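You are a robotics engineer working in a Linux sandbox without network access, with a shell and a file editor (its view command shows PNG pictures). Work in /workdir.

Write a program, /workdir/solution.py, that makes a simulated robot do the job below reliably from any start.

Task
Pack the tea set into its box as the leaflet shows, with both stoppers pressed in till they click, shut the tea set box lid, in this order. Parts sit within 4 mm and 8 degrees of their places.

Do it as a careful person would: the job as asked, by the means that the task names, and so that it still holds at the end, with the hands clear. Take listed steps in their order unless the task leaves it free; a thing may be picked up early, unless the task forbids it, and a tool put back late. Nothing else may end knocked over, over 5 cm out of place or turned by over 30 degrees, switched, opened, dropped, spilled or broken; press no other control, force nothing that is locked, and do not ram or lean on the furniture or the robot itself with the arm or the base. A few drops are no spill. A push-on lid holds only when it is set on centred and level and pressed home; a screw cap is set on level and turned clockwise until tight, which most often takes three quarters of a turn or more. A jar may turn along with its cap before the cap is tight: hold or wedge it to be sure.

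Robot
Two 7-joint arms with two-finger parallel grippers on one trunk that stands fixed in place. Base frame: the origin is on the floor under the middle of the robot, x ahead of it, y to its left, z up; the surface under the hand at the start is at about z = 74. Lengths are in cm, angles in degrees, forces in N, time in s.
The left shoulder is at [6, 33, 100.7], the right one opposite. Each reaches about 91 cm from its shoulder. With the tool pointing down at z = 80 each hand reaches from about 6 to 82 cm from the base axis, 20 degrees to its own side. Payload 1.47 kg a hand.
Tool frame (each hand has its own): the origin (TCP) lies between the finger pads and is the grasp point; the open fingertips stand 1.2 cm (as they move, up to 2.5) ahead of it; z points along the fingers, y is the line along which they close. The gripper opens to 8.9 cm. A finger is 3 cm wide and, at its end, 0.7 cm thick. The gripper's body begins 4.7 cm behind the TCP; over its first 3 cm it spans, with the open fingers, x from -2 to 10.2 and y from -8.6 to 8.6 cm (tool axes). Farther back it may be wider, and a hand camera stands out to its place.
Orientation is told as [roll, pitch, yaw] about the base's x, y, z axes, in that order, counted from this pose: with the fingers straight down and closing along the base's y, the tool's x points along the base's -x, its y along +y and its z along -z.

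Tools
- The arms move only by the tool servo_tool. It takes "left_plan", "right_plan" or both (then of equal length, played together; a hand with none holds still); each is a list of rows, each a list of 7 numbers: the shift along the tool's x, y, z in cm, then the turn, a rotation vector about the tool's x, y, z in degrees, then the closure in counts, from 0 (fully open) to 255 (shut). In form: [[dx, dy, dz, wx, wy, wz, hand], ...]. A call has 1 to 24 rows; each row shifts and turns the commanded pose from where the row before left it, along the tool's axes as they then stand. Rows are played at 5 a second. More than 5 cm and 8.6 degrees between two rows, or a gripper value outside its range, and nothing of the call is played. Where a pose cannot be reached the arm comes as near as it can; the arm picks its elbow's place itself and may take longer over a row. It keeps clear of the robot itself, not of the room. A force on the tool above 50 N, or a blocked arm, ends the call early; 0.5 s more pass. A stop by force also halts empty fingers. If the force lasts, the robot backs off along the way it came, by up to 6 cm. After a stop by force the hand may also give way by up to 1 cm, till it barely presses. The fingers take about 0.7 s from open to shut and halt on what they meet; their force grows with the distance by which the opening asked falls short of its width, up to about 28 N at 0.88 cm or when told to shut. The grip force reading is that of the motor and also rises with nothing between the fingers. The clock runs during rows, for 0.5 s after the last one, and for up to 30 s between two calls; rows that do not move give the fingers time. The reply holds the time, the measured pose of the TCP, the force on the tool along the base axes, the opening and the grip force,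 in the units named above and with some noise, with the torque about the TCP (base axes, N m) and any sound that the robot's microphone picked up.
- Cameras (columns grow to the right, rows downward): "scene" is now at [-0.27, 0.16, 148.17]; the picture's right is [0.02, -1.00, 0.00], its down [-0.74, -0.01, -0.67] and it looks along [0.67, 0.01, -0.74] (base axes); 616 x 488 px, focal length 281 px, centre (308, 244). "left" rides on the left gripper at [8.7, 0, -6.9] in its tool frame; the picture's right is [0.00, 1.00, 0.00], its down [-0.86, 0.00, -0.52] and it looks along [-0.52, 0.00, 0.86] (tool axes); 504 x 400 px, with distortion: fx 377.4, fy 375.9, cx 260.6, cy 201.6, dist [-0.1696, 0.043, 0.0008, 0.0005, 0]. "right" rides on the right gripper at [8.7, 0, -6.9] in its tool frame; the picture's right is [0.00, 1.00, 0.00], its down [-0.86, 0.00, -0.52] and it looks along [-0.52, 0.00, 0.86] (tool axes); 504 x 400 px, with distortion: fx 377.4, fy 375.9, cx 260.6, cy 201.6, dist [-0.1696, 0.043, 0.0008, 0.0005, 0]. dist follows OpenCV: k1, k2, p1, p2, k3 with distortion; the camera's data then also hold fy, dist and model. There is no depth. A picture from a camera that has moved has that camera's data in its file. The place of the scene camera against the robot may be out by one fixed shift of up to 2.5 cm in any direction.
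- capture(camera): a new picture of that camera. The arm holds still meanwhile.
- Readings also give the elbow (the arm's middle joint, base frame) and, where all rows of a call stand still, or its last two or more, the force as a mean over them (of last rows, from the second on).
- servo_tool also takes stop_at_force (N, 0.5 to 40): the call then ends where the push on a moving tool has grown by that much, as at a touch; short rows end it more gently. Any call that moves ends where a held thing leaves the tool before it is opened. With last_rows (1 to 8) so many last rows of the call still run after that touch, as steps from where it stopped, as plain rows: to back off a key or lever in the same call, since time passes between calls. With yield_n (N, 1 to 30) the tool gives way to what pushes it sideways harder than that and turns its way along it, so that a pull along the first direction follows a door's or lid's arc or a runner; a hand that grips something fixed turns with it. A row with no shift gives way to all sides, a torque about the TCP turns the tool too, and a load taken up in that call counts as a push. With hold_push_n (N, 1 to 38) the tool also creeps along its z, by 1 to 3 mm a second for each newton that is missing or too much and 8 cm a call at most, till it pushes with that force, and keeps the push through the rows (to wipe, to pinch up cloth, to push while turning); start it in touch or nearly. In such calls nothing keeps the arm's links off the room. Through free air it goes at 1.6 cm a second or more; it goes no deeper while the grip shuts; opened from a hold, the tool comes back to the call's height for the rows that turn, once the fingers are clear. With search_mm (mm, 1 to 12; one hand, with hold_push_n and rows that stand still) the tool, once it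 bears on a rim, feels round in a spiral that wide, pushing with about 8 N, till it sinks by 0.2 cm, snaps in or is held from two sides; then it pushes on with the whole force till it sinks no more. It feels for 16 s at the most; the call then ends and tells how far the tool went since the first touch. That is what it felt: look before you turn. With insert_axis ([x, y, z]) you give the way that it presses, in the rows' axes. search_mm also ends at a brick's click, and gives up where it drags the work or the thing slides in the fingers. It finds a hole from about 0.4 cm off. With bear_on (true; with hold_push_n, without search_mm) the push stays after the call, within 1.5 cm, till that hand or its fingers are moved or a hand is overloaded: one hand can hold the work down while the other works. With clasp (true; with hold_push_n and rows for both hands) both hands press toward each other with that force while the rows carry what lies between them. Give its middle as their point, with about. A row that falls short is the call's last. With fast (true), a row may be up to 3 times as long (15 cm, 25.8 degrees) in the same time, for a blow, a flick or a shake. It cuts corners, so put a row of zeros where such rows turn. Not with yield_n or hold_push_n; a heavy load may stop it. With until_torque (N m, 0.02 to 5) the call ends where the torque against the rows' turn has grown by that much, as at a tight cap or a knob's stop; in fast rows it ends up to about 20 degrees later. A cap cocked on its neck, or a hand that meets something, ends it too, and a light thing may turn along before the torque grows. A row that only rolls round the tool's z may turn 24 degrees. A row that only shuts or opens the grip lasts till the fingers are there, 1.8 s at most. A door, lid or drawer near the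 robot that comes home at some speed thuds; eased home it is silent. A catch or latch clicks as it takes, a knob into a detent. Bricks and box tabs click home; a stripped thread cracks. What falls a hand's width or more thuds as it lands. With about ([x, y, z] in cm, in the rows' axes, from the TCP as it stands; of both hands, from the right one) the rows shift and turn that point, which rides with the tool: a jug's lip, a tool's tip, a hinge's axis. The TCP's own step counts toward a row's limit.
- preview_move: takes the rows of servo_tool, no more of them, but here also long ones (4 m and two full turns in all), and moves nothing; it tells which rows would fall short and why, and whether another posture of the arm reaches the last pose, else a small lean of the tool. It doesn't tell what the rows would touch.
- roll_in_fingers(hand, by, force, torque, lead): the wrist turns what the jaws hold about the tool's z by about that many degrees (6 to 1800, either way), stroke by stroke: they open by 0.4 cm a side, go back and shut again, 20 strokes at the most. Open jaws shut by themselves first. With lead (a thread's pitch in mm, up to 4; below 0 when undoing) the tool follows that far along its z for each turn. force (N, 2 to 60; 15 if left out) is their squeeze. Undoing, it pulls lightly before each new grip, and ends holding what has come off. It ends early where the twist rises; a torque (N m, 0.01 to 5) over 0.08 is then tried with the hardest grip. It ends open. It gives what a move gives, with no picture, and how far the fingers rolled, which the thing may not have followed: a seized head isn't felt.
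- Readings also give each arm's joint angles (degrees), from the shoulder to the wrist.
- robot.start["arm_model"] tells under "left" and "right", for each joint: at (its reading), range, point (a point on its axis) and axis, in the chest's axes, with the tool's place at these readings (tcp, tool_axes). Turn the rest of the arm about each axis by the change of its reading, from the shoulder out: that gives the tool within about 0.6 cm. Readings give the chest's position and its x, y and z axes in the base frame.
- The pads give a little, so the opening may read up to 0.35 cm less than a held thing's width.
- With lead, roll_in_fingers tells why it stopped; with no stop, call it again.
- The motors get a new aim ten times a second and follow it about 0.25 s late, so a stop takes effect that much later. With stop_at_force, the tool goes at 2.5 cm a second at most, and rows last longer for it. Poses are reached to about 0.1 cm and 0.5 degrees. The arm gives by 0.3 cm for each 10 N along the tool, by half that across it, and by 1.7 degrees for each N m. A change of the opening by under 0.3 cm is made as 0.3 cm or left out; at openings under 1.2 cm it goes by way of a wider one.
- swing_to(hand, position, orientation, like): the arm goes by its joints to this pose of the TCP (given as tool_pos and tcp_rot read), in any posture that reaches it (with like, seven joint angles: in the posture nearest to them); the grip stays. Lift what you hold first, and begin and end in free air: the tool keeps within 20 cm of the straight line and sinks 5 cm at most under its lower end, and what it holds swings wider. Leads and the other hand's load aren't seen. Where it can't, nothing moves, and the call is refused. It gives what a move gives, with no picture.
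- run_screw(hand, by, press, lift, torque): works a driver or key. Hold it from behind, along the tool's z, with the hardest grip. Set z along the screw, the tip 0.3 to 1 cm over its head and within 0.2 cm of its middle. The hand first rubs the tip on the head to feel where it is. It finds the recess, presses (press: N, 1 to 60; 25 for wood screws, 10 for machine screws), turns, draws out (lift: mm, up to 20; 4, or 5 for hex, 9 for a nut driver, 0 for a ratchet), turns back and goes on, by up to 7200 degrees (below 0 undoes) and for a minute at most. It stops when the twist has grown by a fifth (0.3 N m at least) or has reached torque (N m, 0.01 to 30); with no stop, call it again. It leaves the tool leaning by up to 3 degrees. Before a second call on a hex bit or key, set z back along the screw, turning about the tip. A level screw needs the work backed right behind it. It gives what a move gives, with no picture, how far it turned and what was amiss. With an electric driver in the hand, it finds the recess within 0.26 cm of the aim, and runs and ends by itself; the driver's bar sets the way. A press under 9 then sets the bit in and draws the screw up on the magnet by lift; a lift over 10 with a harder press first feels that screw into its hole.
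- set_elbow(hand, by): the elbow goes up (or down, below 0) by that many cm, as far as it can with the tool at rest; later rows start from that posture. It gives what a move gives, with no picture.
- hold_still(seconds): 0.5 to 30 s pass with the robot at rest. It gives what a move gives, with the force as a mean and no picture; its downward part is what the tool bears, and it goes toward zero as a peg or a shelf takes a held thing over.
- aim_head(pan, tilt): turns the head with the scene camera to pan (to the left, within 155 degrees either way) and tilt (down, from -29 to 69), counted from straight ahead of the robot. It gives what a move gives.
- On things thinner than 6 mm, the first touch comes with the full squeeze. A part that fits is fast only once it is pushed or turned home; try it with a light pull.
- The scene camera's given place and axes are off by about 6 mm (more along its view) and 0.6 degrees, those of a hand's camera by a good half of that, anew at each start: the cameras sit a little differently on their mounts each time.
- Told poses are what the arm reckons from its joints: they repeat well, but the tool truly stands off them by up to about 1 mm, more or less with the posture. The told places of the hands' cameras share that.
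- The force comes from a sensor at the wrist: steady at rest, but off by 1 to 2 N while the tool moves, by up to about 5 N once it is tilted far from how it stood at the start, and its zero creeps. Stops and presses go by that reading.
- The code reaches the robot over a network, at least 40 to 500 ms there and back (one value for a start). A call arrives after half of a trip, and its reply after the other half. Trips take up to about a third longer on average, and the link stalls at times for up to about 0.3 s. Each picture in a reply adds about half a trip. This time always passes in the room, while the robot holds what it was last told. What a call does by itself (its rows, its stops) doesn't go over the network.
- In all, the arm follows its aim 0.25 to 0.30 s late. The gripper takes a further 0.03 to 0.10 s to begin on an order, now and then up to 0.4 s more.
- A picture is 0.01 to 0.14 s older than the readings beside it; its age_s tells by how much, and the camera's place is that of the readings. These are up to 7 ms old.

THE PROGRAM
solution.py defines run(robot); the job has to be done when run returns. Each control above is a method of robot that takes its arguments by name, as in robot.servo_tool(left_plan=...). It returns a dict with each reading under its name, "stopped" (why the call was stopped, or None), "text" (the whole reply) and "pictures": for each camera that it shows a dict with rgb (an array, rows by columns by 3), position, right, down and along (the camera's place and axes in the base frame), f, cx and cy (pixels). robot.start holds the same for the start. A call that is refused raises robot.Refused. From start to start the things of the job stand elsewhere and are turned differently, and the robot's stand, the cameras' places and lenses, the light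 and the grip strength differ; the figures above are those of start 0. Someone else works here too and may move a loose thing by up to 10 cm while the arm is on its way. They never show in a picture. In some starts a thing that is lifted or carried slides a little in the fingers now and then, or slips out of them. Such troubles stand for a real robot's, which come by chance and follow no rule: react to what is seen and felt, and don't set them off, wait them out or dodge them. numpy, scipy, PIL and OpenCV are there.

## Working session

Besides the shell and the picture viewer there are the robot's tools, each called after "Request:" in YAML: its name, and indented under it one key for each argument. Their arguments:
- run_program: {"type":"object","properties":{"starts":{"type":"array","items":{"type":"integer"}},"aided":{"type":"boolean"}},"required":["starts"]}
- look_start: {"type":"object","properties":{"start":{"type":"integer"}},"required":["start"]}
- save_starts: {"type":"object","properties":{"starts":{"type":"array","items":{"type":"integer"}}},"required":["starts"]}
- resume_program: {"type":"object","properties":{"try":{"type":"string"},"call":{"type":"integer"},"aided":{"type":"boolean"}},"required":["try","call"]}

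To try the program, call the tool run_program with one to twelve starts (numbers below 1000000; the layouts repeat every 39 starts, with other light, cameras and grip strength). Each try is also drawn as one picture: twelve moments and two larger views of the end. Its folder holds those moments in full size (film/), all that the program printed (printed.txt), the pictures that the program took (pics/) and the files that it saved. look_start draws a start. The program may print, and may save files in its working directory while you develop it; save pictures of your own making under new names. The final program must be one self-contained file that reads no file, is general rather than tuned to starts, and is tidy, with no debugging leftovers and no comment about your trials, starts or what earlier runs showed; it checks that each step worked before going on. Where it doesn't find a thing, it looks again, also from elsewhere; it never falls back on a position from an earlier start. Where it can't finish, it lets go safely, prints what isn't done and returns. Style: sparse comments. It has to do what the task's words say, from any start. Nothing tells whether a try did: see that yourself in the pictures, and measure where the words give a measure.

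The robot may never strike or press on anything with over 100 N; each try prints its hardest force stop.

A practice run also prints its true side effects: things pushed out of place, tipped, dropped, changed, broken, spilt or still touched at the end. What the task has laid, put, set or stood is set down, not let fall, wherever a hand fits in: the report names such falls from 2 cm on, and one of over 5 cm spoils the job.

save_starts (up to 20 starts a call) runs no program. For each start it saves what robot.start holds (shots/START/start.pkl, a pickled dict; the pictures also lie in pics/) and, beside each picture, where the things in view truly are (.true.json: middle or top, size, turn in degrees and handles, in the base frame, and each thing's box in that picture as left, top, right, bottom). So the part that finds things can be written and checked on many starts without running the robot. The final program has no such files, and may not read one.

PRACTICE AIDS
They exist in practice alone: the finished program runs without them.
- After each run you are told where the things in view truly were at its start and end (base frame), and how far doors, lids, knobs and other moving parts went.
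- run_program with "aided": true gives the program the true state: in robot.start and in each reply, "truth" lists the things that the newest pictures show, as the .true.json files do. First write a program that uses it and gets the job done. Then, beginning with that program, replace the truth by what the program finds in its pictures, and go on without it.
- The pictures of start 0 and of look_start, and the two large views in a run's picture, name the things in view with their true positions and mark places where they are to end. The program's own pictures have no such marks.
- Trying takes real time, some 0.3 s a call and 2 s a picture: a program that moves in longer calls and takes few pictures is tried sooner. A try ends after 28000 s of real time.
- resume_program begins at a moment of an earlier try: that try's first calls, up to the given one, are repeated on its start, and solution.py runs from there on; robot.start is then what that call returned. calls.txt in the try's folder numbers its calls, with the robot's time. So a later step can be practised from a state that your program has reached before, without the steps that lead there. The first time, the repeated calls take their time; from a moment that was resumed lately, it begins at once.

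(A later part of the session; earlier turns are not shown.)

View /workdir/dev/v.png

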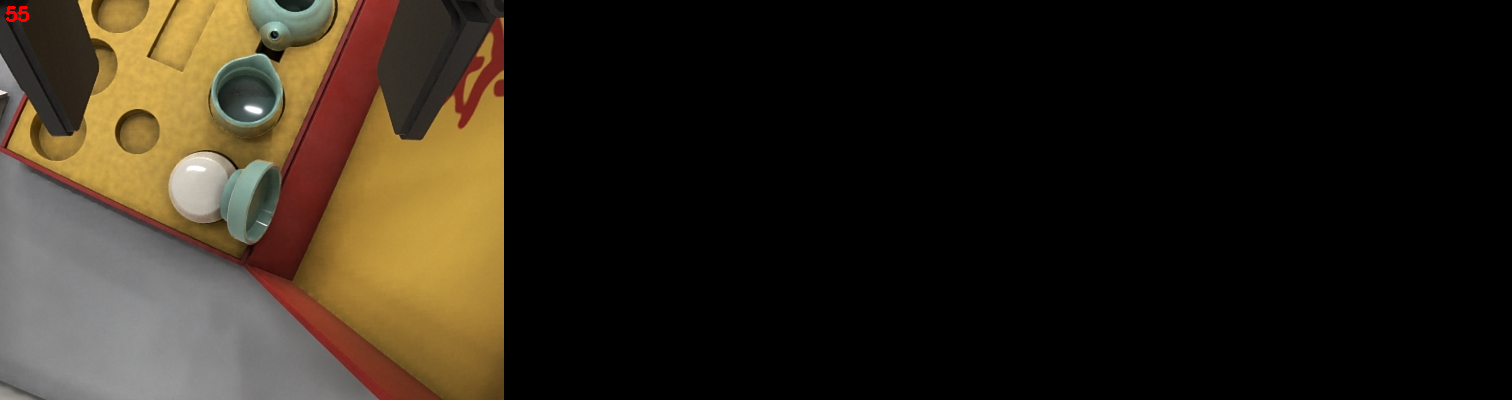

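```bash
cd /workdir; sh dev/ev.sh 055_start182 51 420 250 | grep -v "PIC" | grep -v "note missing" | grep -v feel_down
```

```text
!! Setback: injected slip
 ## fit_fallen any_way_up white caddy False match 1.03 lean 5 dir 95 [ 70.24 -17.34 80.04] from [ 69.94 -17.49 77.38] views 3
 ## seek ('white caddy', ([ 70.16, -17.31, 79.48]), [('small caddy', [70.2, -17.3, 80.1], 6)])
 ## reach_for ('white caddy', ([ 70.22, -17.6 , 77.57]), -6, 'right', ([ 70.33, -17.26, 82.72, 24.29, 12. ]), ([ 77.83, -14.7 , 79.96, 29.02, 12. ]), (0.0), ('true', [-0.03, 0.05, 0.04], 'yaw', 0, 'tilt', 6, 'box', [-0.11, 0.03]))
 ## sits_well ('white caddy', True, ([ 0.08, 0.05, 0.07, -0.43, -0.12, 0. ]), ('true', [0.09, 0.15, -0.02], 'yaw', 0, 'tilt', 0, 'box', [-0.1, -0.03]))
 ## reach_for ('black caddy', ([61.37, 31.07, 74. ]), 0, 'left', ([61.48, 31.1 , 79.16, 15. , 12. ]), ([ 78.45, 12.7 , 79.99, -16.02, 12. ]), (0.0), ('true', [0.13, 0.13, 0.0], 'yaw', 0, 'tilt', 0, 'box', [-0.1, -0.03]))
 ## sits_well ('black caddy', True, ([-0.02, 0.05, -0.1 , -0.46, 0.7 , -0. ]), ('true', [0.03, 0.15, -0.04], 'yaw', 0, 'tilt', 0, 'box', [0.14, 0.07]))
 ## reach_for ('pitcher', ([ 59.95, -42.75, 74. ]), 7, 'right', ([ 60.25, -42.99, 80.7 , -38.15, -12. ]), ([ 77.51, -7.4 , 81.54, -135.64, -12. ]), (0.0), ('true', [0.06, 0.04, -0.03], 'yaw', 0, 'tilt', 0, 'box', [0.14, 0.07]))
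!! Setback: lifting the pitcher was stopped: stopped in row 5 (right hand): the held thing left the tool; the commanded pose is now the measured one
 ## fit_fallen any_way_up pitcher True match 0.59 lean 96 dir -74 [ 61.8 -48.63 76.88] from [ 61.78 -48.78 74. ] views 3
 ## seek ('pitcher', ([ 59.93, -42.74, 77.94]), [('celadon pitcher', [61.9, -48.5, 76.8], 95)])
 ## fit_fallen any_way_up pitcher True match 1.10 lean 0 dir 0 [ 59.81 -46.69 76.62] from [ 59.78 -46.59 74. ] views 3
 ## seek ('pitcher', ([ 59.85, -46.52, 74.75]), [('celadon pitcher', [59.8, -46.7, 76.6], 0)])
 ## reach_for ('pitcher', ([ 59.85, -46.66, 74. ]), -68, 'right', ([ 59.82, -46.83, 80.85, 81.63, 24. ]), ([77.7 , -7.28, 81.69, 59.36, 24. ]), (0.0), ('true', [0.02, -0.06, -0.03], 'yaw', 0, 'tilt', 0, 'box', [0.14, 0.07]))
 ## sits_well ('pitcher', False, ([-0.02, 0.01, 0.1 , 0.12, -0.4 , -9.79]), ('true', [-0.11, 0.01, -0.04], 'yaw', 0, 'tilt', 0, 'box', [-0.08, -0.03]))
!! Setback: the pitcher does not sit well
 ## reach_for ('pitcher', ([77.95, -7.13, 74.92]), -101, 'right', ([77.85, -7.18, 81.78, 49.19, 24. ]), ([77.88, -7.22, 81.67, 58.98, 24. ]), (0.0), ('true', [-0.08, -0.07, -0.15], 'yaw', 10, 'tilt', 0, 'box', [-0.06, -0.01]))
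 ## sits_well ('pitcher', False, ([ 0.14, 0.07, 0.04, -0.31, -1.9 , 12.43]), ('true', [-0.01, 0.11, -0.05], 'yaw', 9, 'tilt', 0, 'box', [-0.06, -0.03]))
!! Setback: the pitcher does not sit well
 ## reach_for ('pitcher', ([78.02, -7.27, 74.87]), -77, 'right', ([77.98, -7.24, 81.72, 73. , 24. ]), ([77.86, -7.22, 81.68, 58.94, 24. ]), (0.0), ('true', [-0.07, -0.01, -0.09], 'yaw', -5, 'tilt', 0, 'box', [-0.06, -0.01]))
 ## sits_well ('pitcher', False, ([-0.03, 0.02, 0.07, -0.12, -1.64, -5.84]), ('true', [-0.21, 0.11, -0.06], 'yaw', -6, 'tilt', 0, 'box', [-0.07, -0.02]))
!! Setback: the pitcher does not sit well
 ## reach_for ('pitcher', ([77.98, -7.05, 74.9 ]), -97, 'right', ([77.88, -7.06, 81.75, 53. , 24. ]), ([77.87, -7.24, 81.69, 58.95, 24. ]), (0.0), ('true', [-0.09, 0.01, -0.12], 'yaw', 0, 'tilt', 0, 'box', [-0.05, -0.02]))
!! Setback: lifting the pitcher was stopped: stopped in row 5 (right hand): the held thing left the tool; the commanded pose is now the measured one
 ## fit_fallen any_way_up pitcher False match 0.76 lean 3 dir -125 [78.01 -7. 77.5 ] from [77.98 -7.07 77.38] views 3
 ## seek ('pitcher', ([77.9 , -7.03, 78.85]), [('celadon pitcher', [78.1, -7.0, 77.4], 0)])
 ## reach_for ('pitcher', ([77.97, -7.15, 74.82]), -96, 'right', ([77.96, -7.17, 81.68, 54.36, 24. ]), ([77.85, -7.24, 81.67, 58.97, 24. ]), (0.0), ('true', [-0.1, 0.07, -0.04], 'yaw', 0, 'tilt', 0, 'box', [-0.04, -0.04]))
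 ## sits_well ('pitcher', False, ([ -0.02, 0.05, 0.1 , -0.45, -0.25, -11.68]), ('true', [-0.01, 0.11, -0.06], 'yaw', -1, 'tilt', 0, 'box', [-0.07, -0.01]))
!! Setback: the pitcher does not sit well
 ## reach_for ('pot', ([72.93, 33.03, 74. ]), 60, 'left', ([72.93, 32.72, 77.75, 90.03, 24. ]), ([ 77.98, 2.27, 78.59, -61.03, 24. ]), (1.2), ('true', [0.18, -0.06, 0.02], 'yaw', 0, 'tilt', 0, 'box', [-0.07, -0.01]))
 ## sits_well ('pot', True, ([ 0.01, -0.03, 0.04, -0.39, 0.81, -0.18]), ('true', [0.08, -0.04, 0.06], 'yaw', -1, 'tilt', 0, 'box', [0.19, 0.04]))
 ## reach_for ('white stopper', ([50.62, -9.74, 74. ]), 0, 'right', ([ 50.2 , -9.63, 77.71, -15. , 12. ]), ([ 77.22, -14.7 , 82.67, -0.67, 12. ]), (0.0), None)
 ## sits_well ('white stopper', True, ([ 0.07, 0.03, -0.09, 1.12, 0.3 , 0. ]), None)
 ## reach_for ('black stopper', ([45.33, 11.63, 74. ]), 0, 'left', ([44.92, 11.52, 77.71, 15. , 12. ]), ([77.89, 12.69, 82.71, -1.01, 12. ]), (0.0), None)
 ## sits_well ('black stopper', True, ([ 0.01, 0.1 , -0.15, 0.55, -1.46, -0. ]), None)
 ## reach_for ('pot lid', ([51.74, 8.28, 74. ]), 6, 'left', ([51.68, 8.15, 78.49, 65.79, 24. ]), ([ 77.75, 2.01, 83.14, -30.7 , 24. ]), (0.0), ('true', [0.17, 0.1, 0.03], 'yaw', 0, 'tilt', 0, 'box', [0.16, 0.09]))
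 ## sits_well ('pot lid', True, ([ 0.04, 0.05, -0.01, -0.06, 0.36, -9.97]), ('true', [0.04, -0.13, 0.03], 'yaw', 1, 'tilt', 0, 'box', [0.2, 0.08]))
 ## reach_for ('lid rest', ([ 73.25, -44.85, 74. ]), 0, 'right', ([ 72.87, -44.75, 78.13, -15. , 12. ]), ([ 70.39, -12.96, 80.28, -0.6 , 12. ]), (0.0), ('true', [0.05, 0.05, 0.01], 'yaw', 0, 'tilt', 0, 'box', [0.2, 0.08]))
!! Setback: injected slip
 ## fit_fallen any_way_up lid rest False match 1.13 lean 0 dir 158 [73.01 -4.76 78.61] from [73.02 -4.69 77.38] views 3
 ## seek ('lid rest', ([72.98, -4.68, 80.61]), [('tea set box', [72.0, -0.9, 75.8], 0), ('celadon pitcher', [78.0, -7.1, 77.4], 0), ('clay lid rest', [73.0, -4.7, 78.7], 0)])
 ## reach_for ('lid rest', ([72.94, -4.73, 77.32]), 119, 'right', ([ 72.55, -4.62, 81.45, -15.52, 12. ]), ([ 70.39, -12.96, 80.28, -0.6 , 12. ]), (0.0), ('true', [-0.01, -0.08, 0.09], 'yaw', 0, 'tilt', 0, 'box', [-0.02, 0.04]))
 ## sits_well ('lid rest', True, ([ 0. , 0.08, -0.05, -0.46, -0. , 0. ]), ('true', [0.01, 0.21, -0.05], 'yaw', 0, 'tilt', 0, 'box', [-0.11, 0.05]))
 ## reach_for ('scoop', ([ 74.79, -32.19, 74. ]), 69, 'right', ([ 74.65, -32.56, 77.38, 69.25, 12. ]), ([70.8 , -1.82, 80.24, 89.01, 12. ]), (0.0), ('true', [-0.04, 0.08, -0.05], 'yaw', 1, 'tilt', 0, 'box', [-0.11, 0.05]))
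 ## sits_well ('scoop', True, ([-0.03, 0.06, 0.06, -0. , 0.03, -0.05]), ('true', [0.02, 0.11, -0.08], 'yaw', 0, 'tilt', 0, 'box', [-0.03, 0.06]))
 ## reach_for ('tea pet', ([51.92, 39.57, 74. ]), 19, 'left', ([51.99, 39.57, 77.71, 3.98, 12. ]), ([ 71.39, 11.04, 79.94, -15.94, 12. ]), (0.3), ('true', [0.18, -0.03, 0.18], 'yaw', 0, 'tilt', 0, 'box', [-0.03, 0.06]))
!! Setback: lifting the tea pet was stopped: stopped in row 5 (left hand): the held thing left the tool; the commanded pose is now the measured one
 ## fit_fallen any_way_up tea pet True match 1.06 lean 0 dir 0 [52.29 40.29 75.22] from [52.27 40.3 74. ] views 3
 ## seek ('tea pet', ([51.83, 39.61, 78. ]), [('clay tea pet', [52.5, 40.3, 75.4], 0)])
 ## reach_for ('tea pet', ([52.33, 40.21, 74. ]), 22, 'left', ([52.33, 40.21, 77.46, 36.83, 0. ]), ([71.32, 11.06, 79.68, 14.06, 0. ]), (0.3), ('true', [0.19, 0.02, 0.18], 'yaw', 0, 'tilt', 0, 'box', [-0.03, 0.06]))
!! Setback: lifting the tea pet was stopped: stopped in row 5 (left hand): the held thing left the tool; the commanded pose is now the measured one
 ## seek ('tea pet', ([52.31, 40.16, 78.02]), [('clay tea pet', [-27.5, 82.3, 1.9], 101)])
```

```bash
cd /workdir; for r in runs/0[1-5]*; do [ -f $r/trace.txt ] && awk -v r=${r##*/} '/## reach_for/{split($0,a,"\047");k=a[2]} /take>grip/{g=$0; gn=$1; gt=$2} /left the tool/ && /^[0-9]/{match(g,/\[[^]]*\]/); gp=substr(g,RSTART,RLENGTH); match(g,/ o [0-9.]+ [0-9.]+/); go=substr(g,RSTART,RLENGTH); match($0,/\[[^]]*\]/); print r, k, "grip@",gn,gt, gp, go, "| slip@",$1,$2,$4,$5,substr($0,RSTART,RLENGTH)}' $r/trace.txt; done | sed 's/  */ /g'
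```

```text
021_start12 pitcher grip@ 201 474 [ 70.66 -48.95 80.48] o 5.28 28.4 | slip@ 386 938 fill>find>lid_held>swing_lid 24 [47.58 -5.61 95.52]
027_start53 pitcher grip@ 78 142 [ 58.38 -30.19 80.7 ] o 5.24 27.4 | slip@ 97 178 clear_behind_lid>lid_lowered>lead_lid>swing_lid 24 [48.67 13.98 89.68]
027_start64 pot grip@ 116 201 [85.33 34.05 78.37] o 6.96 27.9 | slip@ 117 203 fill>pack>take>line 5 [85.31 34.03 82.36]
029_start44 pot grip@ 111 227 [79.84 41.1 78.39] o 7.22 27.6 | slip@ 113 232 pack>carry>go>swing 0 [73.47 41.19 85.82]
029_start44 pot grip@ 126 252 [86.21 42.56 78.2 ] o 7.22 25.3 | slip@ 127 254 fill>pack>take>line 5 [86.22 42.52 82.24]
029_start50 grip@ | slip@ 234 390 attempt>bring_lid_to>lead_lid>swing_lid 4 [ 66.79 2.88 100.74]
029_start53 white caddy grip@ 43 93 [ 47.01 -27.77 78.89] o 5.47 25.6 | slip@ 44 94 fill>pack>take>line 6 [ 46.99 -27.78 82.09]
029_start64 pitcher grip@ 80 149 [ 50.27 -23.29 80.44] o 5.28 27.8 | slip@ 81 151 fill>pack>take>line 5 [ 50.25 -23.32 84.48]
029_start69 pitcher grip@ 90 181 [ 64.33 -31.98 80.43] o 5.28 28.2 | slip@ 91 183 fill>pack>take>line 6 [ 64.38 -31.99 84.4 ]
040_start48 grip@ | slip@ 127 732 attempt>bring_lid_to>lead_lid>swing_lid 5 [ 61.76 14.73 102.2 ]
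040_start48 grip@ | slip@ 142 756 attempt>bring_lid_to>lead_lid>swing_lid 5 [ 61.77 14.71 102.18]
040_start48 grip@ | slip@ 157 782 attempt>bring_lid_to>lead_lid>swing_lid 5 [ 61.8 14.74 102.12]
040_start48 grip@ | slip@ 172 806 attempt>bring_lid_to>lead_lid>swing_lid 5 [ 61.76 14.75 102.02]
040_start48 grip@ | slip@ 754 1903 attempt>bring_lid_to>lead_lid>swing_lid 5 [ 60.5 15.59 102.28]
040_start48 grip@ | slip@ 769 1927 attempt>bring_lid_to>lead_lid>swing_lid 5 [ 60.56 15.55 102.2 ]
043_start54 grip@ | slip@ 100 186 check_box>park>go>swing 0 [ 35.44 41.63 107.85]
044_start54 grip@ | slip@ 119 220 take_lid>travel>go>swing 0 [53.51 18.08 91.04]
046_start4 pitcher grip@ 108 185 [ 71.88 -12.36 81.49] o 5.24 26.6 | slip@ 109 187 fill>pack>take>line 5 [ 71.86 -12.37 85.47]
046_start6 pot grip@ 150 268 [52.34 28.06 78.14] o 7.2 27.2 | slip@ 151 269 fill>pack>take>line 5 [52.38 28.06 82.09]
047_start5 pot grip@ 106 188 [79.99 41.1 78.45] o 7.2 26.5 | slip@ 108 192 pack>carry>go>swing 0 [74.77 41.17 84.62]
047_start53 tea pet grip@ 311 510 [56.25 39.37 77.44] o 3.91 25.0 | slip@ 312 512 fill>pack>take>line 6 [56.2 39.34 80.61]
048_start141 black stopper grip@ 154 251 [26.55 10.19 77.72] o 3.92 22.8 | slip@ 156 255 pack>carry>go>swing 0 [67.07 15.32 86.73]
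050_start149 pot grip@ 149 273 [62.03 40.51 78.16] o 7.2 27.1 | slip@ 151 276 pack>carry>go>swing 0 [57.85 33.91 85. ]
050_start151 pitcher grip@ 163 282 [ 62.83 -31.42 80.46] o 5.27 27.8 | slip@ 164 283 fill>pack>take>line 5 [ 62.83 -31.38 84.51]
051_start155 pot grip@ 116 187 [69.45 29.74 78.79] o 6.87 17.7 | slip@ 117 188 fill>pack>take>line 5 [69.39 29.74 81.31]
051_start155 pot grip@ 133 208 [69.63 29.81 78.74] o 6.93 17.7 | slip@ 134 209 fill>pack>take>line 5 [69.55 29.84 80.99]
051_start155 pot grip@ 150 228 [69.83 29.91 78.73] o 6.93 20.0 | slip@ 151 229 fill>pack>take>line 5 [69.82 29.9 81.08]
052_start165 pot grip@ 121 229 [69.2 49.3 77.84] o 7.2 26.5 | slip@ 124 234 pack>carry>go>swing 0 [53.47 52.46 82.07]
052_start172 black stopper grip@ 292 518 [68.72 33.99 77.73] o 3.93 20.8 | slip@ 323 580 pack>put>press_home>line 19 [29.27 2.74 81.76]
053_start172 pot grip@ 141 247 [68.75 23.66 78.17] o 7.2 23.8 | slip@ 143 250 pack>carry>go>swing 0 [51.76 26.14 84.32]
053_start173 white caddy grip@ 62 118 [ 41.65 -10.38 79.17] o 5.42 25.1 | slip@ 65 123 pack>carry>go>swing 0 [66.3 -4.44 83.91]
053_start174 black stopper grip@ 139 240 [48.3 8.96 77.77] o 3.92 22.0 | slip@ 141 244 pack>carry>go>swing 0 [71.26 18.91 86.12]
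053_start177 pot grip@ 126 225 [52.77 10.63 79.61] o 6.84 16.6 | slip@ 127 226 fill>pack>take>line 5 [52.74 10.64 82.19]
055_start182 pitcher grip@ 109 185 [ 60.23 -43.01 80.8 ] o 5.08 27.5 | slip@ 110 186 fill>pack>take>line 5 [ 60.22 -42.99 84.74]
055_start182 pitcher grip@ 204 315 [77.91 -7.05 81.82] o 5.2 25.7 | slip@ 205 317 fill>pack>take>line 5 [77.88 -7.06 85.77]
055_start182 tea pet grip@ 373 564 [51.96 39.62 77.72] o 3.8 26.8 | slip@ 374 566 fill>pack>take>line 5 [51.87 39.62 81.72]
055_start182 tea pet grip@ 390 586 [52.39 40.18 77.47] o 3.88 27.7 | slip@ 391 588 fill>pack>take>line 5 [52.33 40.18 81.49]
```

```bash
cd /workdir/dev; cat > sl.py <<'EOF'
import re,glob,collections,numpy as np
tot=collections.Counter();sl=collections.defaultdict(list)
for f in sorted(glob.glob('/workdir/runs/0[45]*/trace.txt')):
    run=f.split('/')[-2]
    if int(run[:3])<46: continue
    L=open(f).read().splitlines();ev=[];n=0;kind=None;fits=[];first=False
    def flush():
        global fits,first
        if len(fits)>=5 and first:
            c=fits[1:];b=max(c,key=lambda x:x[0]+0.15*(x is c[0]));i=c.index(b)
            dz=b[1][2]+[0,fits[0][1][2],-.35,-.7,-1.05][i] if i<5 else 0
            if dz<-0.28: ev.append('%d:%s %.1f'%(n,kind,dz));sl[kind].append(round(dz,1))
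            first=False
        fits=[]
    for l in L:
        if m:=re.search(r"## reach_for \('([a-z ]+)'",l): kind=m[1]
        if 'take>grip' in l: n+=1;tot[kind]+=1;first=True
        if m:=re.search(r'^\s+(sight_load|<genexpr>) ([a-z ]+) agree (\S+) d \[([^]]*)\]',l): fits.append((float(m[3]),np.array(m[4].split(),float)))
        elif fits: flush()
        if re.match(r'\d+ .*left the tool',l) and 'lid' not in l.split()[3]: ev.append('%d:%s OUT'%(n,kind));sl[kind].append('OUT')
    if ev: print(run,n,ev)
for k in tot: print(k,tot[k],sl[k])
EOF
python3 sl.py
```

```text
046_start4 21 ['4:pitcher OUT']
046_start6 19 ['5:pot OUT']
047_start5 18 ['4:pot OUT']
047_start53 20 ['13:tea pet OUT']
048_start141 8 ['6:black stopper OUT']
050_start149 20 ['5:pot OUT']
050_start151 21 ['4:pitcher OUT']
051_start155 22 ['4:pot OUT', '5:pot OUT', '6:pot OUT']
051_start156 18 ['11:scoop -0.6']
052_start160 18 ['3:pitcher -0.5']
052_start165 19 ['4:pot OUT']
052_start172 9 ['9:black stopper -0.5', '9:black stopper OUT']
053_start172 19 ['5:pot OUT']
053_start173 1 ['1:white caddy OUT']
053_start174 19 ['6:black stopper OUT']
053_start176 18 ['11:scoop -1.3']
053_start177 5 ['5:pot OUT']
053_start179 27 ['8:black stopper -0.3']
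055_start182 25 ['4:pitcher OUT', '9:pitcher OUT', '18:tea pet OUT', '19:tea pet OUT']
white caddy 77 ['OUT']
black caddy 72 []
pitcher 95 ['OUT', 'OUT', np.float64(-0.5), 'OUT', 'OUT']
pot 86 ['OUT', 'OUT', 'OUT', 'OUT', 'OUT', 'OUT', 'OUT', 'OUT', 'OUT']
white stopper 72 []
black stopper 78 ['OUT', np.float64(-0.5), 'OUT', 'OUT', np.float64(-0.3)]
strainer 73 []
pot lid 81 []
lid rest 68 []
scoop 82 [np.float64(-0.6), np.float64(-1.3)]
tea pet 70 ['OUT', 'OUT', 'OUT']
cup 426 []
```

```bash
cd /workdir/dev; cat gr.py | head -20; for r in 047 048 050 051 052 053 055; do python3 gr.py 'tea pet' $r; done 2>&1 | cut -c1-200 | head -70; sh tr.sh 055_start182 371 376 200;  sh tr.sh 055_start182 388 393 200
```

```text
import re,glob,sys,collections
kind=sys.argv[1]
for f in sorted(sum((glob.glob('/workdir/runs/%s_*/trace.txt'%n) for n in sys.argv[2:]),[])):
    L=open(f).read().splitlines()
    for i,l in enumerate(L):
        if l.startswith("  ## reach_for ('%s',"%kind):
            A=[list(map(float,a.split(','))) for a in re.findall(r'array\(\[([^]]*)\]',l)]
            take=A[1]; yaw=float(re.search(r'\), (-?\d+), ',l).group(1)); tr=re.search(r"'true', (\[[^]]*\])",l)
            s=[];
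            for m in L[i+1:i+16]:
                if 'take>grip' in m or (s and re.match(r'\d+ \d+ [lr] ',m)):
                    z=re.search(r'\[([^]]*)\]',m).group(1).split()[2]; F=re.search(r'F \[([^]]*)\] o (\S+) (\S+)',m)
                    s.append('%s/%s'%(F.group(2),F.group(3))+(' dz %.2f Fz %s'%(float(z)-take[2],F.group(1).split()[2]) if not s else '')+(' LEFT' if 'left the' in m else ''))
                    if len(s)>2 or 'left the' in m: break
            print(f.split('/')[3][:3],f.split('/')[3][9:],'tilt %d askew %d'%(take[4],round((take[3]-yaw+90)%180-90)),tr and tr.group(1),' | '.join(s))
047 10 tilt 12 askew 30 [-0.03, -0.06, 0.18] 3.77/22.4 dz 0.04 Fz -0.1 | 3.77/22.6 | 3.77/22.8
047 10 tilt 0 askew 15 [0.07, 0.12, 0.18] 3.87/18.7 dz -0.01 Fz 0.5 | 3.87/19.0 | 3.87/18.3
047 12 tilt 0 askew 0 [-0.05, -0.14, 0.18] 3.88/27.8 dz 0.02 Fz 0. | 3.88/27.5 | 3.88/27.7
047 4 tilt 12 askew 15 [0.2, 0.12, 0.18] 3.8/27.6 dz 0.02 Fz -0.2 | 3.8/27.4 | 3.8/27.2
047 5 tilt 0 askew -75 [-0.07, 0.09, 0.18] 3.84/21.0 dz 0.07 Fz 0.7 | 3.84/20.7 | 3.84/20.3
047 53 tilt 0 askew -15 [0.01, -0.08, 0.18] 3.91/25.0 dz -0.02 Fz 0.1 | 2.89/0.0 LEFT
047 53 tilt 0 askew 15 [0.18, 0.12, 0.18] 3.88/22.0 dz 0.03 Fz 0.4 | 3.88/21.5 | 3.88/22.2
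047 7 tilt 0 askew -45 [0.09, -0.09, 0.18] 3.89/26.9 dz -0.02 Fz -0.1 | 3.89/27.8 | 3.89/27.1
047 8 tilt 0 askew -30 [-0.12, 0.07, 0.18] 3.89/27.3 dz 0.04 Fz 0.1 | 3.89/27.2 | 3.89/27.8
047 9 tilt 0 askew -60 [-0.05, 0.08, 0.18] 3.83/21.6 dz -0.01 Fz 0.1 | 3.83/21.7 | 3.83/21.6
048 133 tilt 0 askew 45 [-0.0, 0.15, 0.18] 3.83/28.3 dz -0.03 Fz 0.1 | 3.83/27.8 | 3.83/27.2
048 134 tilt 0 askew -15 [0.06, 0.14, 0.18] 3.89/28.0 dz 0.02 Fz 0.3 | 3.89/27.3 | 3.89/27.6
048 135 tilt 0 askew 75 [0.03, 0.07, 0.18] 3.88/21.3 dz 0.02 Fz -0.1 | 3.88/21.3 | 3.88/21.6
048 136 tilt 0 askew -45 [-0.05, -0.04, 0.18] 3.82/27.6 dz 0.03 Fz -0.9 | 3.82/27.4 | 3.82/27.5
048 137 tilt 0 askew 75 [-0.03, 0.12, 0.18] 3.88/27.8 dz 0.04 Fz -0.1 | 3.88/27.2 | 3.88/27.8
048 138 tilt 0 askew -15 [-0.14, 0.02, 0.18] 3.87/25.2 dz 0.01 Fz -0.2 | 3.87/25.4 | 3.87/25.4
048 139 tilt 0 askew -15 [0.02, 0.23, 0.18] 3.93/27.3 dz -0.06 Fz 0.7 | 3.93/27.7 | 3.93/27.6
048 140 tilt 0 askew 0 [0.07, -0.16, 0.18] 3.92/27.5 dz -0.02 Fz 0.3 | 3.92/27.6 | 3.92/27.4
048 144 tilt 0 askew 45 [-0.05, -0.04, 0.18] 3.84/27.0 dz -0.01 Fz 0.8 | 3.84/27.7 | 3.84/27.0
050 141 tilt 0 askew 0 [0.18, 0.08, 0.18] 3.92/22.5 dz -0.04 Fz 0. | 3.92/23.0 | 3.92/22.7
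050 145 tilt 0 askew 60 [0.01, -0.02, 0.18] 3.88/27.7 dz 0.06 Fz 0.1 | 3.88/27.4 | 3.88/27.7
050 146 tilt 0 askew 45 [-0.06, -0.06, 0.18] 3.84/16.0 dz 0.05 Fz 0.6 | 3.84/16.2 | 3.8/15.7
050 148 tilt 0 askew -45 [-0.07, 0.18, 0.18] 3.84/27.4 dz 0.04 Fz -0.2 | 3.84/27.6 | 3.84/27.7
050 149 tilt 0 askew 30 [0.06, 0.1, 0.18] 3.84/21.9 dz 0.02 Fz 0.3 | 3.84/22.1 | 3.84/22.0
050 150 tilt 12 askew -15 [0.12, -0.04, 0.18] 3.8/27.9 dz -0.02 Fz 0.4 | 3.8/27.3 | 3.8/27.5
050 151 tilt 0 askew 15 [-0.05, -0.15, 0.18] 3.92/26.8 dz -0.03 Fz -0.2 | 3.92/26.7 | 3.92/26.7
050 152 tilt 0 askew 15 [-0.1, -0.04, 0.18] 3.87/27.8 dz -0.01 Fz -0.1 | 3.87/27.3 | 3.87/27.6
050 153 tilt 0 askew 15 [0.11, 0.13, 0.18] 3.87/24.4 dz 0.02 Fz -0.2 | 3.87/24.3 | 3.87/24.5
050 155 tilt 0 askew -90 [0.18, 0.05, 0.18] 3.89/20.8 dz 0.02 Fz 0.7 | 3.89/20.8 | 3.89/20.6
051 155 tilt 0 askew 15 [0.28, 0.01, 0.18] 3.89/20.4 dz 0.01 Fz 0.9 | 3.89/20.8 | 3.89/20.3
051 156 tilt 0 askew 0 [0.04, 0.18, 0.18] 3.89/20.2 dz 0.02 Fz 0.4 | 3.77/18.0 | 3.77/17.2
051 157 tilt 12 askew 30 [-0.09, 0.03, 0.18] 3.77/21.5 dz 0.00 Fz 0.3 | 3.77/20.7 | 3.77/21.1
051 158 tilt 0 askew 45 [0.07, -0.07, 0.18] 3.85/22.5 dz 0.03 Fz -0.4 | 3.85/22.6 | 3.85/22.3
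051 161 tilt 0 askew 15 [0.02, 0.11, 0.18] 3.85/27.2 dz 0.05 Fz 2.7 | 3.85/27.5 | 3.85/27.9
051 162 tilt -12 askew 45 [-0.06, 0.07, 0.18] 3.84/26.4 dz -0.03 Fz 0.5 | 3.84/26.8 | 3.8/26.7
051 163 tilt 0 askew -45 [0.03, 0.0, 0.18] 3.84/28.0 dz -0.02 Fz 0.2 | 3.84/27.2 | 3.84/27.4
051 164 tilt 0 askew 60 [-0.11, -0.03, 0.18] 3.89/21.7 dz 0.00 Fz -0.2 | 3.89/22.2 | 3.89/22.2
052 159 tilt 0 askew 60 [0.06, -0.01, 0.18] 3.89/26.9 dz 0.03 Fz 0. | 3.89/27.3 | 3.89/27.9
052 160 tilt 12 askew 15 [-0.03, 0.11, 0.18] 3.83/21.9 dz -0.01 Fz -0.1 | 3.83/22.5 | 3.83/22.5
052 165 tilt 0 askew 30 [0.01, -0.02, 0.18] 3.89/27.4 dz 0.01 Fz 0.6 | 3.89/27.4 | 3.89/27.9
052 166 tilt 12 askew 30 [-0.01, -0.02, 0.18] 3.81/22.3 dz -0.03 Fz 0.2 | 3.81/22.1 | 3.81/22.0
052 166 tilt 0 askew 15 [-0.05, 0.01, 0.18] 3.87/22.6 dz 0.03 Fz 0.1 | 3.87/22.2 | 3.87/22.6
052 167 tilt 12 askew 30 [0.2, -0.11, 0.18] 3.74/21.7 dz 0.05 Fz 2.2 | 3.74/21.7 | 3.74/21.9
052 168 tilt 0 askew 0 [0.09, -0.05, 0.18] 3.89/27.5 dz -0.01 Fz 0.3 | 3.89/26.9 | 3.89/27.6
052 169 tilt 0 askew -30 [0.06, 0.02, 0.18] 3.85/20.1 dz 0.05 Fz 0. | 3.85/20.6 | 3.85/19.9
052 170 tilt 0 askew -15 [0.02, -0.09, 0.18] 3.88/23.9 dz 0.03 Fz 0.2 | 3.88/24.6 | 3.88/24.3
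052 171 tilt 0 askew 45 [-0.06, 0.1, 0.18] 3.8/14.7 dz 0.04 Fz 0.4 | 3.8/14.8 | 3.8/15.1
052 171 tilt 0 askew -75 [-0.06, 0.06, 0.18] 3.89/16.1 dz 0.04 Fz 2.4 | 3.89/15.4 | 3.89/16.4
053 172 tilt 0 askew 45 [-0.07, 0.02, 0.18] 3.8/25.4 dz 0.07 Fz -0.2 | 3.8/25.7 | 3.8/25.0
053 174 tilt 0 askew 75 [0.16, -0.07, 0.18] 3.87/22.3 dz 0.00 Fz -0.5 | 3.87/22.8 | 3.87/22.2
053 175 tilt 0 askew -45 [0.09, 0.05, 0.18] 3.84/27.5 dz 0.03 Fz -0.1 | 3.84/27.3 | 3.84/27.4
053 176 tilt 0 askew -45 [-0.14, 0.04, 0.18] 3.81/19.4 dz 0.08 Fz 0.4 | 3.81/19.1 | 3.81/19.1
053 178 tilt 0 askew -15 [0.07, -0.03, 0.18] 3.89/27.2 dz -0.03 Fz 0.3 | 3.89/28.2 | 3.89/27.4
053 179 tilt 0 askew 0 [-0.0, -0.05, 0.18] 3.92/27.3 dz 0.02 Fz -0.7 | 3.92/27.4 | 3.92/27.2
053 180 tilt 0 askew 0 [0.01, -0.01, 0.18] 3.91/27.6 dz 0.04 Fz 0.2 | 3.91/27.2 | 3.91/27.6
053 181 tilt 0 askew 30 [-0.15, 0.05, 0.18] 3.84/27.5 dz 0.02 Fz 0.1 | 3.84/27.6 | 3.84/27.6
055 182 tilt 12 askew -15 [0.18, -0.03, 0.18] 3.8/26.8 dz 0.01 Fz -0.1 | 2.96/0.1 LEFT
055 182 tilt 0 askew 15 [0.19, 0.02, 0.18] 3.88/27.7 dz 0.01 Fz -0.3 | 3.0/0.1 LEFT
055 183 tilt 0 askew 45 [-0.02, 0.01, 0.18] 3.89/23.6 dz -0.02 Fz 0.4 | 3.89/23.8 | 3.89/23.4
055 184 tilt 0 askew -15 [-0.06, -0.11, 0.18] 3.92/23.9 dz 0.02 Fz 0.2 | 3.92/24.4 | 3.92/24.0
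055 185 tilt 0 askew -75 [-0.11, 0.06, 0.18] 3.88/27.2 dz 0.01 Fz 0.2 | 3.88/27.6 | 3.88/27.6
055 186 tilt 0 askew 15 [0.15, -0.01, 0.18] 3.89/22.4 dz 0.01 Fz 0.2 | 3.89/22.3 | 3.89/22.6
371 561 l take>align>line 2 [51.96 39.65 80.71] [0.1 12. -175.8] F [0.5 0.5 -0.4] o 5.24 0.1 
372 563 l pack>take>line 7 [51.97 39.63 77.72] [0.1 12. -175.8] F [0.3 0.9 -0.2] o 5.24 0.0 
373 564 l pack>take>grip 1 [51.96 39.62 77.72] [0.1 12. -175.8] F [0.2 0.9 -0.1] o 3.8 26.8 
374 566 l pack>take>line 5 [51.87 39.62 81.72] [0.1 12. -175.8] F [0.1 0.9 -0.4] o 2.96 0.1 STOP row 5 (left hand): the held thing left the tool; the commanded pose is now the 
!! Setback: lifting the tea pet was stopped: STOP row 5 (left hand): the held thing left the tool; the commanded pose is now the measured one
375 567 l recover>seek>line 6 [51.88 39.64 86.71] [0.1 12. -175.8] F [0.2 0.5 -0.5] o 2.96 0.0 
376 570 l travel>go>swing 0 [48.09 39.39 97.05] [0.2 30.9 -177.2] F [0.4 0.6 -0.7] o 2.96 0.2 
388 583 l take>align>line 2 [52.38 40.18 80.45] [0. -0.2 -143.3] F [0.5 0.7 -0.1] o 5.16 0.0 
389 585 l pack>take>line 7 [52.39 40.18 77.46] [-0.1 -0.2 -143.3] F [0.5 0.7 -0.5] o 5.16 0.0 
390 586 l pack>take>grip 1 [52.39 40.18 77.47] [-0.1 -0.2 -143.3] F [0.6 0.6 -0.3] o 3.88 27.7 
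391 588 l pack>take>line 5 [52.33 40.18 81.49] [0. -0.1 -143.3] F [0.7 0.6 -0.4] o 3.0 0.1 STOP row 5 (left hand): the held thing left the tool; the commanded pose is now the 
!! Setback: lifting the tea pet was stopped: STOP row 5 (left hand): the held thing left the tool; the commanded pose is now the measured one
392 590 l recover>seek>line 6 [52.3 40.18 86.5] [0. -0.1 -143.3] F [0.6 0.3 -0.3] o 3.0 0.0 heard: thud, thud 
393 591 l travel>go>swing 0 [49.28 37.86 96.95] [0. 31.1 -143.7] F [0. 0.3 -0.3] o 3.0 0.1 
```

```bash
cd /workdir; for r in runs/04[6-9]* runs/05*; do [ -f $r/trace.txt ] && awk -v r=${r##*/} '/left the tool/ && /^[0-9]/{f=1} f && /## seek/{print r, $0; f=0}' $r/trace.txt; done | sed 's/array//g; s/  */ /g' | cut -c1-230; sed -n '/^def turn_of/,/^def likeness/p' src/c_vision.py
```

```text
046_start4 ## seek ('pitcher', ([ 72.01, -12.19, 78.74]), [('celadon pitcher', [72.0, -12.0, 77.4], 0)])
046_start6 ## seek ('pot', ([52.4 , 28.06, 77.95]), [('celadon pot', [51.9, 28.6, 76.4], 0)])
047_start5 ## seek ('pot', ([74.36, 40.83, 80.17]), [('celadon pot', [73.5, 42.2, 76.4], 0)])
047_start53 ## seek ('tea pet', ([56.2 , 39.33, 77.17]), [('clay tea pet', [55.9, 39.4, 75.4], 0)])
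048_start141 ## seek ('black stopper', ([67.46, 15.34, 83.01]), [('small caddy', [67.4, 15.1, 77.3], 0)])
050_start149 ## seek ('pot', ([57.85, 33.93, 80.84]), [('celadon pot', [58.8, 33.8, 76.4], 0)])
050_start151 ## seek ('pitcher', ([ 62.82, -31.34, 78.05]), [('celadon pitcher', [62.8, -31.3, 76.6], 0)])
051_start155 ## seek ('pot', ([68.72, 29.8 , 76.52]), [('celadon pot', [68.6, 30.3, 76.4], 0)])
051_start155 ## seek ('pot', ([68.92, 29.92, 76.25]), [('celadon pot', [68.8, 30.4, 76.4], 0)])
051_start155 ## seek ('pot', ([69.23, 29.96, 76.35]), [('celadon pot', [69.1, 30.5, 76.4], 0)])
052_start165 ## seek ('pot', ([53.47, 52.46, 78.23]), [('celadon pot', [52.5, 52.3, 76.4], 0)])
052_start172 ## seek ('black stopper', ([29.62, 2.85, 82.98]), [])
053_start172 ## seek ('pot', ([51.83, 26.04, 80.15]), [('celadon pot', [57.2, 24.5, 76.4], 0)])
053_start173 ## seek ('white caddy', ([66.22, -4.45, 78.74]), [('small caddy', [66.1, -4.5, 78.2], 34)])
053_start174 ## seek ('black stopper', ([71.61, 18.98, 82.35]), [('small caddy', [75.0, 22.0, 77.3], 0)])
053_start177 ## seek ('pot', ([52.75, 10.69, 77.37]), [('celadon pot', [52.6, 11.4, 77.2], 0)])
055_start182 ## seek ('pitcher', ([ 59.93, -42.74, 77.94]), [('celadon pitcher', [61.9, -48.5, 76.8], 95)])
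055_start182 ## seek ('pitcher', ([77.9 , -7.03, 78.85]), [('celadon pitcher', [78.1, -7.0, 77.4], 0)])
055_start182 ## seek ('tea pet', ([51.83, 39.61, 78. ]), [('clay tea pet', [52.5, 40.3, 75.4], 0)])
055_start182 ## seek ('tea pet', ([52.31, 40.16, 78.02]), [('clay tea pet', [-27.5, 82.3, 1.9], 101)])
def turn_of(view, kind, pose):
    """The pose turned so that the part's marks lie on edges, and how clear a match that is."""
    turns, reach = np.arange(0, kind.period, 2.0), max(1.2, 0.08 * float(view.scale(pose[:3, 3])))

    def match(turned):
        marks = marks_of(view, kind, turned)
        pixels, normals = on_screen(view, marks, turned)
        shown = view.shows(apply(turned, marks[:, 0]))
        if kind is POT_LID:
            around = np.sort(view.sample(pixels + 1.5 * reach * normals)[:, 2])
            return np.nan_to_num(around[1] - view.sample(pixels.mean(0))[2]) * shown.all()
        return (crispness(view, pixels, normals, reach, 0.2) - 0.15) @ shown / 30

    score = ndimage.gaussian_filter1d([match(pose @ frame(turn=a)) for a in turns], 1, mode='wrap')
    best = score.argmax()
    rival = score[np.abs(wrap(turns - turns[best], kind.period)) > 20].max()
    pose = fit_part([view], kind, pose @ frame(turn=turns[best]), (0.1, 0.1, 0.05, 1, 1, 3), (0.15, 0.1), True)[0]
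    return pose, float(score[best] - rival)


def coloured(tone, colour, table):
    """Which samples have this colour, given the brightness of the table around them."""
    measures = bearing(tone) % 360, norm(tone[..., :2]), tone[..., 2] - table
    return np.any([np.all([(low <= value) & (value < high) for value, (low, high) in zip(measures, ranges)], 0)
                   for ranges in COLOURS[colour]], 0)


def likeness(view, kind, pose):
```

```bash
cd /workdir; sh dev/ev.sh 055_start183 268 480 250 | grep -v "note missing" | grep -v feel_down | head -70
```

```text
!! Setback: injected slip
274 PIC 56 left seek>close_up>look>look
276 PIC 57 left examine>close_up>look>look
278 PIC 58 left examine>close_up>look>look
280 PIC 59 left examine>close_up>look>look
 ## fit_fallen any_way_up lid rest False match 0.71 lean 96 dir 27 [37.72 4.57 77.59] from [38.2 4.71 77.38] views 3
 ## seek ('lid rest', ([35.05, 3.34, 82.1 ]), [('clay lid rest', [37.7, 4.7, 77.5], 93)])
282 PIC 60 left fill>survey>look>look
284 PIC 61 left fill>survey>look>look
288 PIC 62 right fill>survey>look>look
!! Setback: the lid rest cannot be reached
!! Setback: the lid rest cannot be reached
!! Setback: the lid rest cannot be reached
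!! Setback: the lid rest cannot be reached
290 PIC 63 right fill>survey>look>look
293 PIC 64 left fill>survey>look>look
!! Setback: the lid rest cannot be reached
296 PIC 65 right fill>survey>look>look
!! Setback: the lid rest cannot be reached
300 PIC 66 right pack>reach_for>look>look
 ## reach_for ('scoop', ([ 50.35, -38.94, 74. ]), 59, 'right', ([ 50.56, -38.6 , 77.38, 58.99, -12. ]), ([ 42.69, 7.5 , 80.19, 94.22, -12. ]), (0.0), ('true', [0.06, -0.02, -0.05], 'yaw', 0, 'tilt', 0, 'box', [-0.08, 0.1]))
308 PIC 67 right put>sight_load>look>look
313 PIC 68 right put>sight_load>look>look
319 PIC 69 right pack>sits_well>look>look
322 PIC 70 right sits_well>close_up>look>look
 ## sits_well ('scoop', True, ([ 0.02, -0.01, -0.07, -0.45, -0.01, 0.12]), ('true', [0.11, -0.05, -0.09], 'yaw', 0, 'tilt', 0, 'box', [0.03, 0.04]))
326 PIC 71 left pack>reach_for>look>look
 ## reach_for ('tea pet', ([24.72, 48.98, 74. ]), -34, 'left', ([24.72, 48.98, 77.46, 10.84, 0. ]), ([42.15, 19.67, 79.7 , 48.94, 0. ]), (0.3), ('true', [-0.02, 0.01, 0.18], 'yaw', 0, 'tilt', 0, 'box', [0.03, 0.04]))
332 PIC 72 left put>sight_load>look>look
338 PIC 73 left pack>sits_well>look>look
 ## sits_well ('tea pet', True, ([ 0.02, -0. , -0.04, -0.11, 0.2 , 0.33]), ('true', [0.01, 0.08, 0.19], 'yaw', 1, 'tilt', 0, 'box', [-0.08, 0.08]))
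341 PIC 74 left pack>reach_for>look>look
 ## reach_for ('cup', ([23.28, 4.12, 74. ]), 0, 'left', ([23.28, 4.12, 78.21, 45. , 0. ]), ([35.83, 21.79, 80.1 , 64.2 , 0. ]), (0.0), ('true', [-0.08, 0.08, 0.03], 'yaw', 0, 'tilt', 0, 'box', [-0.08, 0.08]))
!! Setback: injected slip
355 PIC 75 left seek>close_up>look>look
357 PIC 76 left examine>close_up>look>look
359 PIC 77 left examine>close_up>look>look
361 PIC 78 left examine>close_up>look>look
 ## fit_fallen any_way_up cup False match 0.99 lean 50 dir 33 [35.3 21.26 77.83] from [35.42 21.48 77.38] views 3
 ## seek ('cup', ([33.92, 20.66, 81.46]), [('celadon cup', [35.3, 21.4, 77.9], 51), ('clay lid rest', [37.7, 4.7, 77.5], 93)])
379 PIC 79 right seek>close_up>look>look
381 PIC 80 right examine>close_up>look>look
385 PIC 81 left examine>close_up>look>look
387 PIC 82 left examine>close_up>look>look
 ## fit_fallen any_way_up cup True match 1.25 lean 0 dir 0 [52.99 39. 75.47] from [53.03 39. 74. ] views 3
 ## seek ('cup', ([53.05, 39.03, 73.99]), [('celadon cup', [53.0, 39.0, 75.5], 0), ('clay lid rest', [37.7, 4.7, 77.5], 93)])
390 PIC 83 left pack>reach_for>look>look
 ## reach_for ('cup', ([53.02, 38.95, 74. ]), 3, 'left', ([ 53.02, 38.95, 78.21, 108.43, 0. ]), ([ 35.83, 21.79, 80.1 , 109.2 , 0. ]), (0.0), ('true', [-0.02, 0.05, 0.03], 'yaw', 0, 'tilt', 0, 'box', [-0.08, 0.08]))
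396 PIC 84 left put>sight_load>look>look
402 PIC 85 left pack>sits_well>look>look
 ## sits_well ('cup', True, ([-0.09, 0.02, 0.07, -0.02, -1.17, -0. ]), ('true', [-0.01, 0.13, 0.01], 'yaw', 0, 'tilt', 0, 'box', [-0.06, 0.05]))
404 PIC 86 left pack>reach_for>look>look
 ## reach_for ('cup', ([42.45, 47.6 , 74. ]), 0, 'left', ([ 42.45, 47.6 , 78.21, 105. , 0. ]), ([36.25, 15.99, 80.13, 94.12, 0. ]), (0.0), ('true', [0.05, 0.0, 0.03], 'yaw', 0, 'tilt', 0, 'box', [-0.06, 0.05]))
411 PIC 87 left put>sight_load>look>look
417 PIC 88 left pack>sits_well>look>look
 ## sits_well ('cup', True, ([-0.02, 0.06, 0.08, -0.14, -0.93, -0. ]), ('true', [0.04, 0.12, 0.05], 'yaw', 0, 'tilt', 0, 'box', [-0.04, 0.06]))
419 PIC 89 left pack>reach_for>look>look
 ## reach_for ('cup', ([ 23.11, -12.09, 74. ]), 0, 'left', ([ 23.11, -12.09, 78.21, 60. , 0. ]), ([36.65, 10.14, 80.09, 64.21, 0. ]), (0.0), ('true', [-0.01, 0.09, 0.03], 'yaw', 0, 'tilt', 0, 'box', [-0.04, 0.06]))
426 PIC 90 left put>sight_load>look>look
432 PIC 91 left pack>sits_well>look>look
 ## sits_well ('cup', True, ([ 0.01, -0. , 0.07, -0.17, -0.55, 0. ]), ('true', [0.1, -0.01, 0.01], 'yaw', 0, 'tilt', 0, 'box', [-0.04, 0.06]))
434 PIC 92 left pack>reach_for>look>look
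 ## reach_for ('cup', ([27.62, 33.97, 74. ]), 0, 'left', ([ 27.81, 33.64, 78.47, 120. , 12. ]), ([36.82, 4.02, 80.39, 49.19, 12. ]), (0.0), ('true', [-0.02, 0.03, 0.03], 'yaw', 0, 'tilt', 0, 'box', [-0.04, 0.06]))
441 PIC 93 left put>sight_load>look>look
446 PIC 94 left put>sight_load>look>look
454 PIC 95 left put>sight_load>look>look
462 PIC 96 left put>sight_load>look>look
467 PIC 97 left put>sight_load>look>look
!! Setback: the cup does not go into its place
478 PIC 98 left recover>set_down>look>look
```

```bash
cd /workdir; sh dev/ev.sh 055_start182 135 236 150 | grep -E "PIC|sits_well" | cut -c1-110; sed -n '/^def marks_of/,/^def fit_part/p;/^def fit_part/,/^def turn_of/p' src/c_vision.py | head -60; cat dev/pics.py
```

```text
137 PIC 35 right seek>close_up>look>look
139 PIC 36 right examine>close_up>look>look
141 PIC 37 right examine>close_up>look>look
143 PIC 38 right examine>close_up>look>look
146 PIC 39 right pack>reach_for>look>look
153 PIC 40 right put>sight_load>look>look
159 PIC 41 right pack>sits_well>look>look
162 PIC 42 right sits_well>close_up>look>look
 ## sits_well ('pitcher', False, ([-0.02, 0.01, 0.1 , 0.12, -0.4 , -9.79]), ('true', [-0.11, 0.01, -0.04], 'ya
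165 PIC 43 right pack>reach_for>look>look
171 PIC 44 right put>sight_load>look>look
177 PIC 45 right pack>sits_well>look>look
180 PIC 46 right sits_well>close_up>look>look
 ## sits_well ('pitcher', False, ([ 0.14, 0.07, 0.04, -0.31, -1.9 , 12.43]), ('true', [-0.01, 0.11, -0.05], 'y
183 PIC 47 right pack>reach_for>look>look
189 PIC 48 right put>sight_load>look>look
195 PIC 49 right pack>sits_well>look>look
198 PIC 50 right sits_well>close_up>look>look
 ## sits_well ('pitcher', False, ([-0.03, 0.02, 0.07, -0.12, -1.64, -5.84]), ('true', [-0.21, 0.11, -0.06], 'y
201 PIC 51 right pack>reach_for>look>look
209 PIC 52 right seek>close_up>look>look
211 PIC 53 right examine>close_up>look>look
213 PIC 54 right examine>close_up>look>look
216 PIC 55 right examine>close_up>look>look
220 PIC 56 right pack>reach_for>look>look
226 PIC 57 right put>sight_load>look>look
232 PIC 58 right pack>sits_well>look>look
235 PIC 59 right sits_well>close_up>look>look
 ## sits_well ('pitcher', False, ([ -0.02, 0.05, 0.1 , -0.45, -0.25, -11.68]), ('true', [-0.01, 0.11, -0.06], 
def marks_of(view, kind, pose):
    """Edge samples that show how the part is turned, without those that this view hides."""
    eye, edges = apply(inverse(pose), view.position), [kind.marks]
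    if kind is PITCHER:
        toward = eye - kind.marks[:, 0]
        return kind.marks[(np.cross(kind.marks[:, 1], UP) * toward).sum(1) < 0.12 * norm(toward)]
    if not kind.tubes:
        return kind.marks
    for tube, side in itertools.product(kind.tubes, (1, -1)):
        out = np.cross(np.gradient(tube[:, :3], axis=0), eye - tube[:, :3])
        edges.append(outline(tube[:, :3] + side * tube[:, 3:] * out / norm(out)[:, None], closed=False))
    edges = np.concatenate(edges)
    rays = edges[:, None, 0] + np.linspace(0, 8, 17)[:, None] * (eye - edges[:, None, 0]) / norm(eye)
    return edges[(norm(rays[..., :2]) > np.interp(rays[..., 2], kind.z, kind.r, 0, 0)).all(1)]


def fit_part(views, kind, pose, spread, spans, marks=False, axes=None):
def fit_part(views, kind, pose, spread, spans, marks=False, axes=None):
    def edges_at(view, T):
        return np.r_[silhouette(view, kind, T), kind.inner, marks_of(view, kind, T) if marks else NO_EDGES]
    return fit(views, edges_at, pose, spread, spans, axes=axes)


def crispness(view, pixels, normals, reach, full=0.1):
    """From 0 to 1, how much more the picture changes across each edge sample than along it."""
    across, along = (contrast(view, pixels, d, reach) for d in (normals, normals[..., ::-1] * [-1, 1]))
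    return np.clip((across - along) / full, 0, 1)


def turn_of(view, kind, pose):
from load import *
import pickle,glob
def pics(run):
    P=pickle.load(open(glob.glob(f"/workdir/runs/{run}"+("" if "start" in run else "*")+f"/pics.pkl")[0],'rb'))
    for p in P: p['pic']['rgb']=cv2.imdecode(p['pic']['rgb'],1)
    return P
def mkview(p,eye=None):
    v=View(p['pic'],p['balance'] if p['balance'] is not None else (0,0))
    if p['side']!='scene':
        v.mount(p['eye'] if eye is None else eye); b=finger_balls(p['opening']); v.cover_balls(apply(p['tool'],b[:,:3]),b[:,3]+0.4)
    return v
class Canvas:
    def __init__(s,p,k=2): s.k=k; s.im=cv2.resize(p['pic']['rgb'][...,::-1],None,fx=k,fy=k,interpolation=cv2.INTER_CUBIC)
    def dots(s,px,c,r=1):
        for x in np.reshape(px,(-1,2)):
            if np.isfinite(x).all() and abs(x).max()<3000: cv2.circle(s.im,tuple((((x+0.5)*s.k-0.5)*16).round().astype(int).tolist()),int(r*16),c,-1,cv2.LINE_AA,4)
    def out(s,t=''):
        im=np.ascontiguousarray(s.im[::-1,::-1]); cv2.putText(im,str(t),(5,20),0,0.6,(0,0,255),2); return im
def sheet(ims,cols,f='/workdir/dev/v.png'):
    ims=list(ims)
    while len(ims)%cols: ims.append(np.zeros_like(ims[0]))
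    cv2.imwrite(f,np.vstack([np.hstack(ims[i:i+cols]) for i in range(0,len(ims),cols)]))
```

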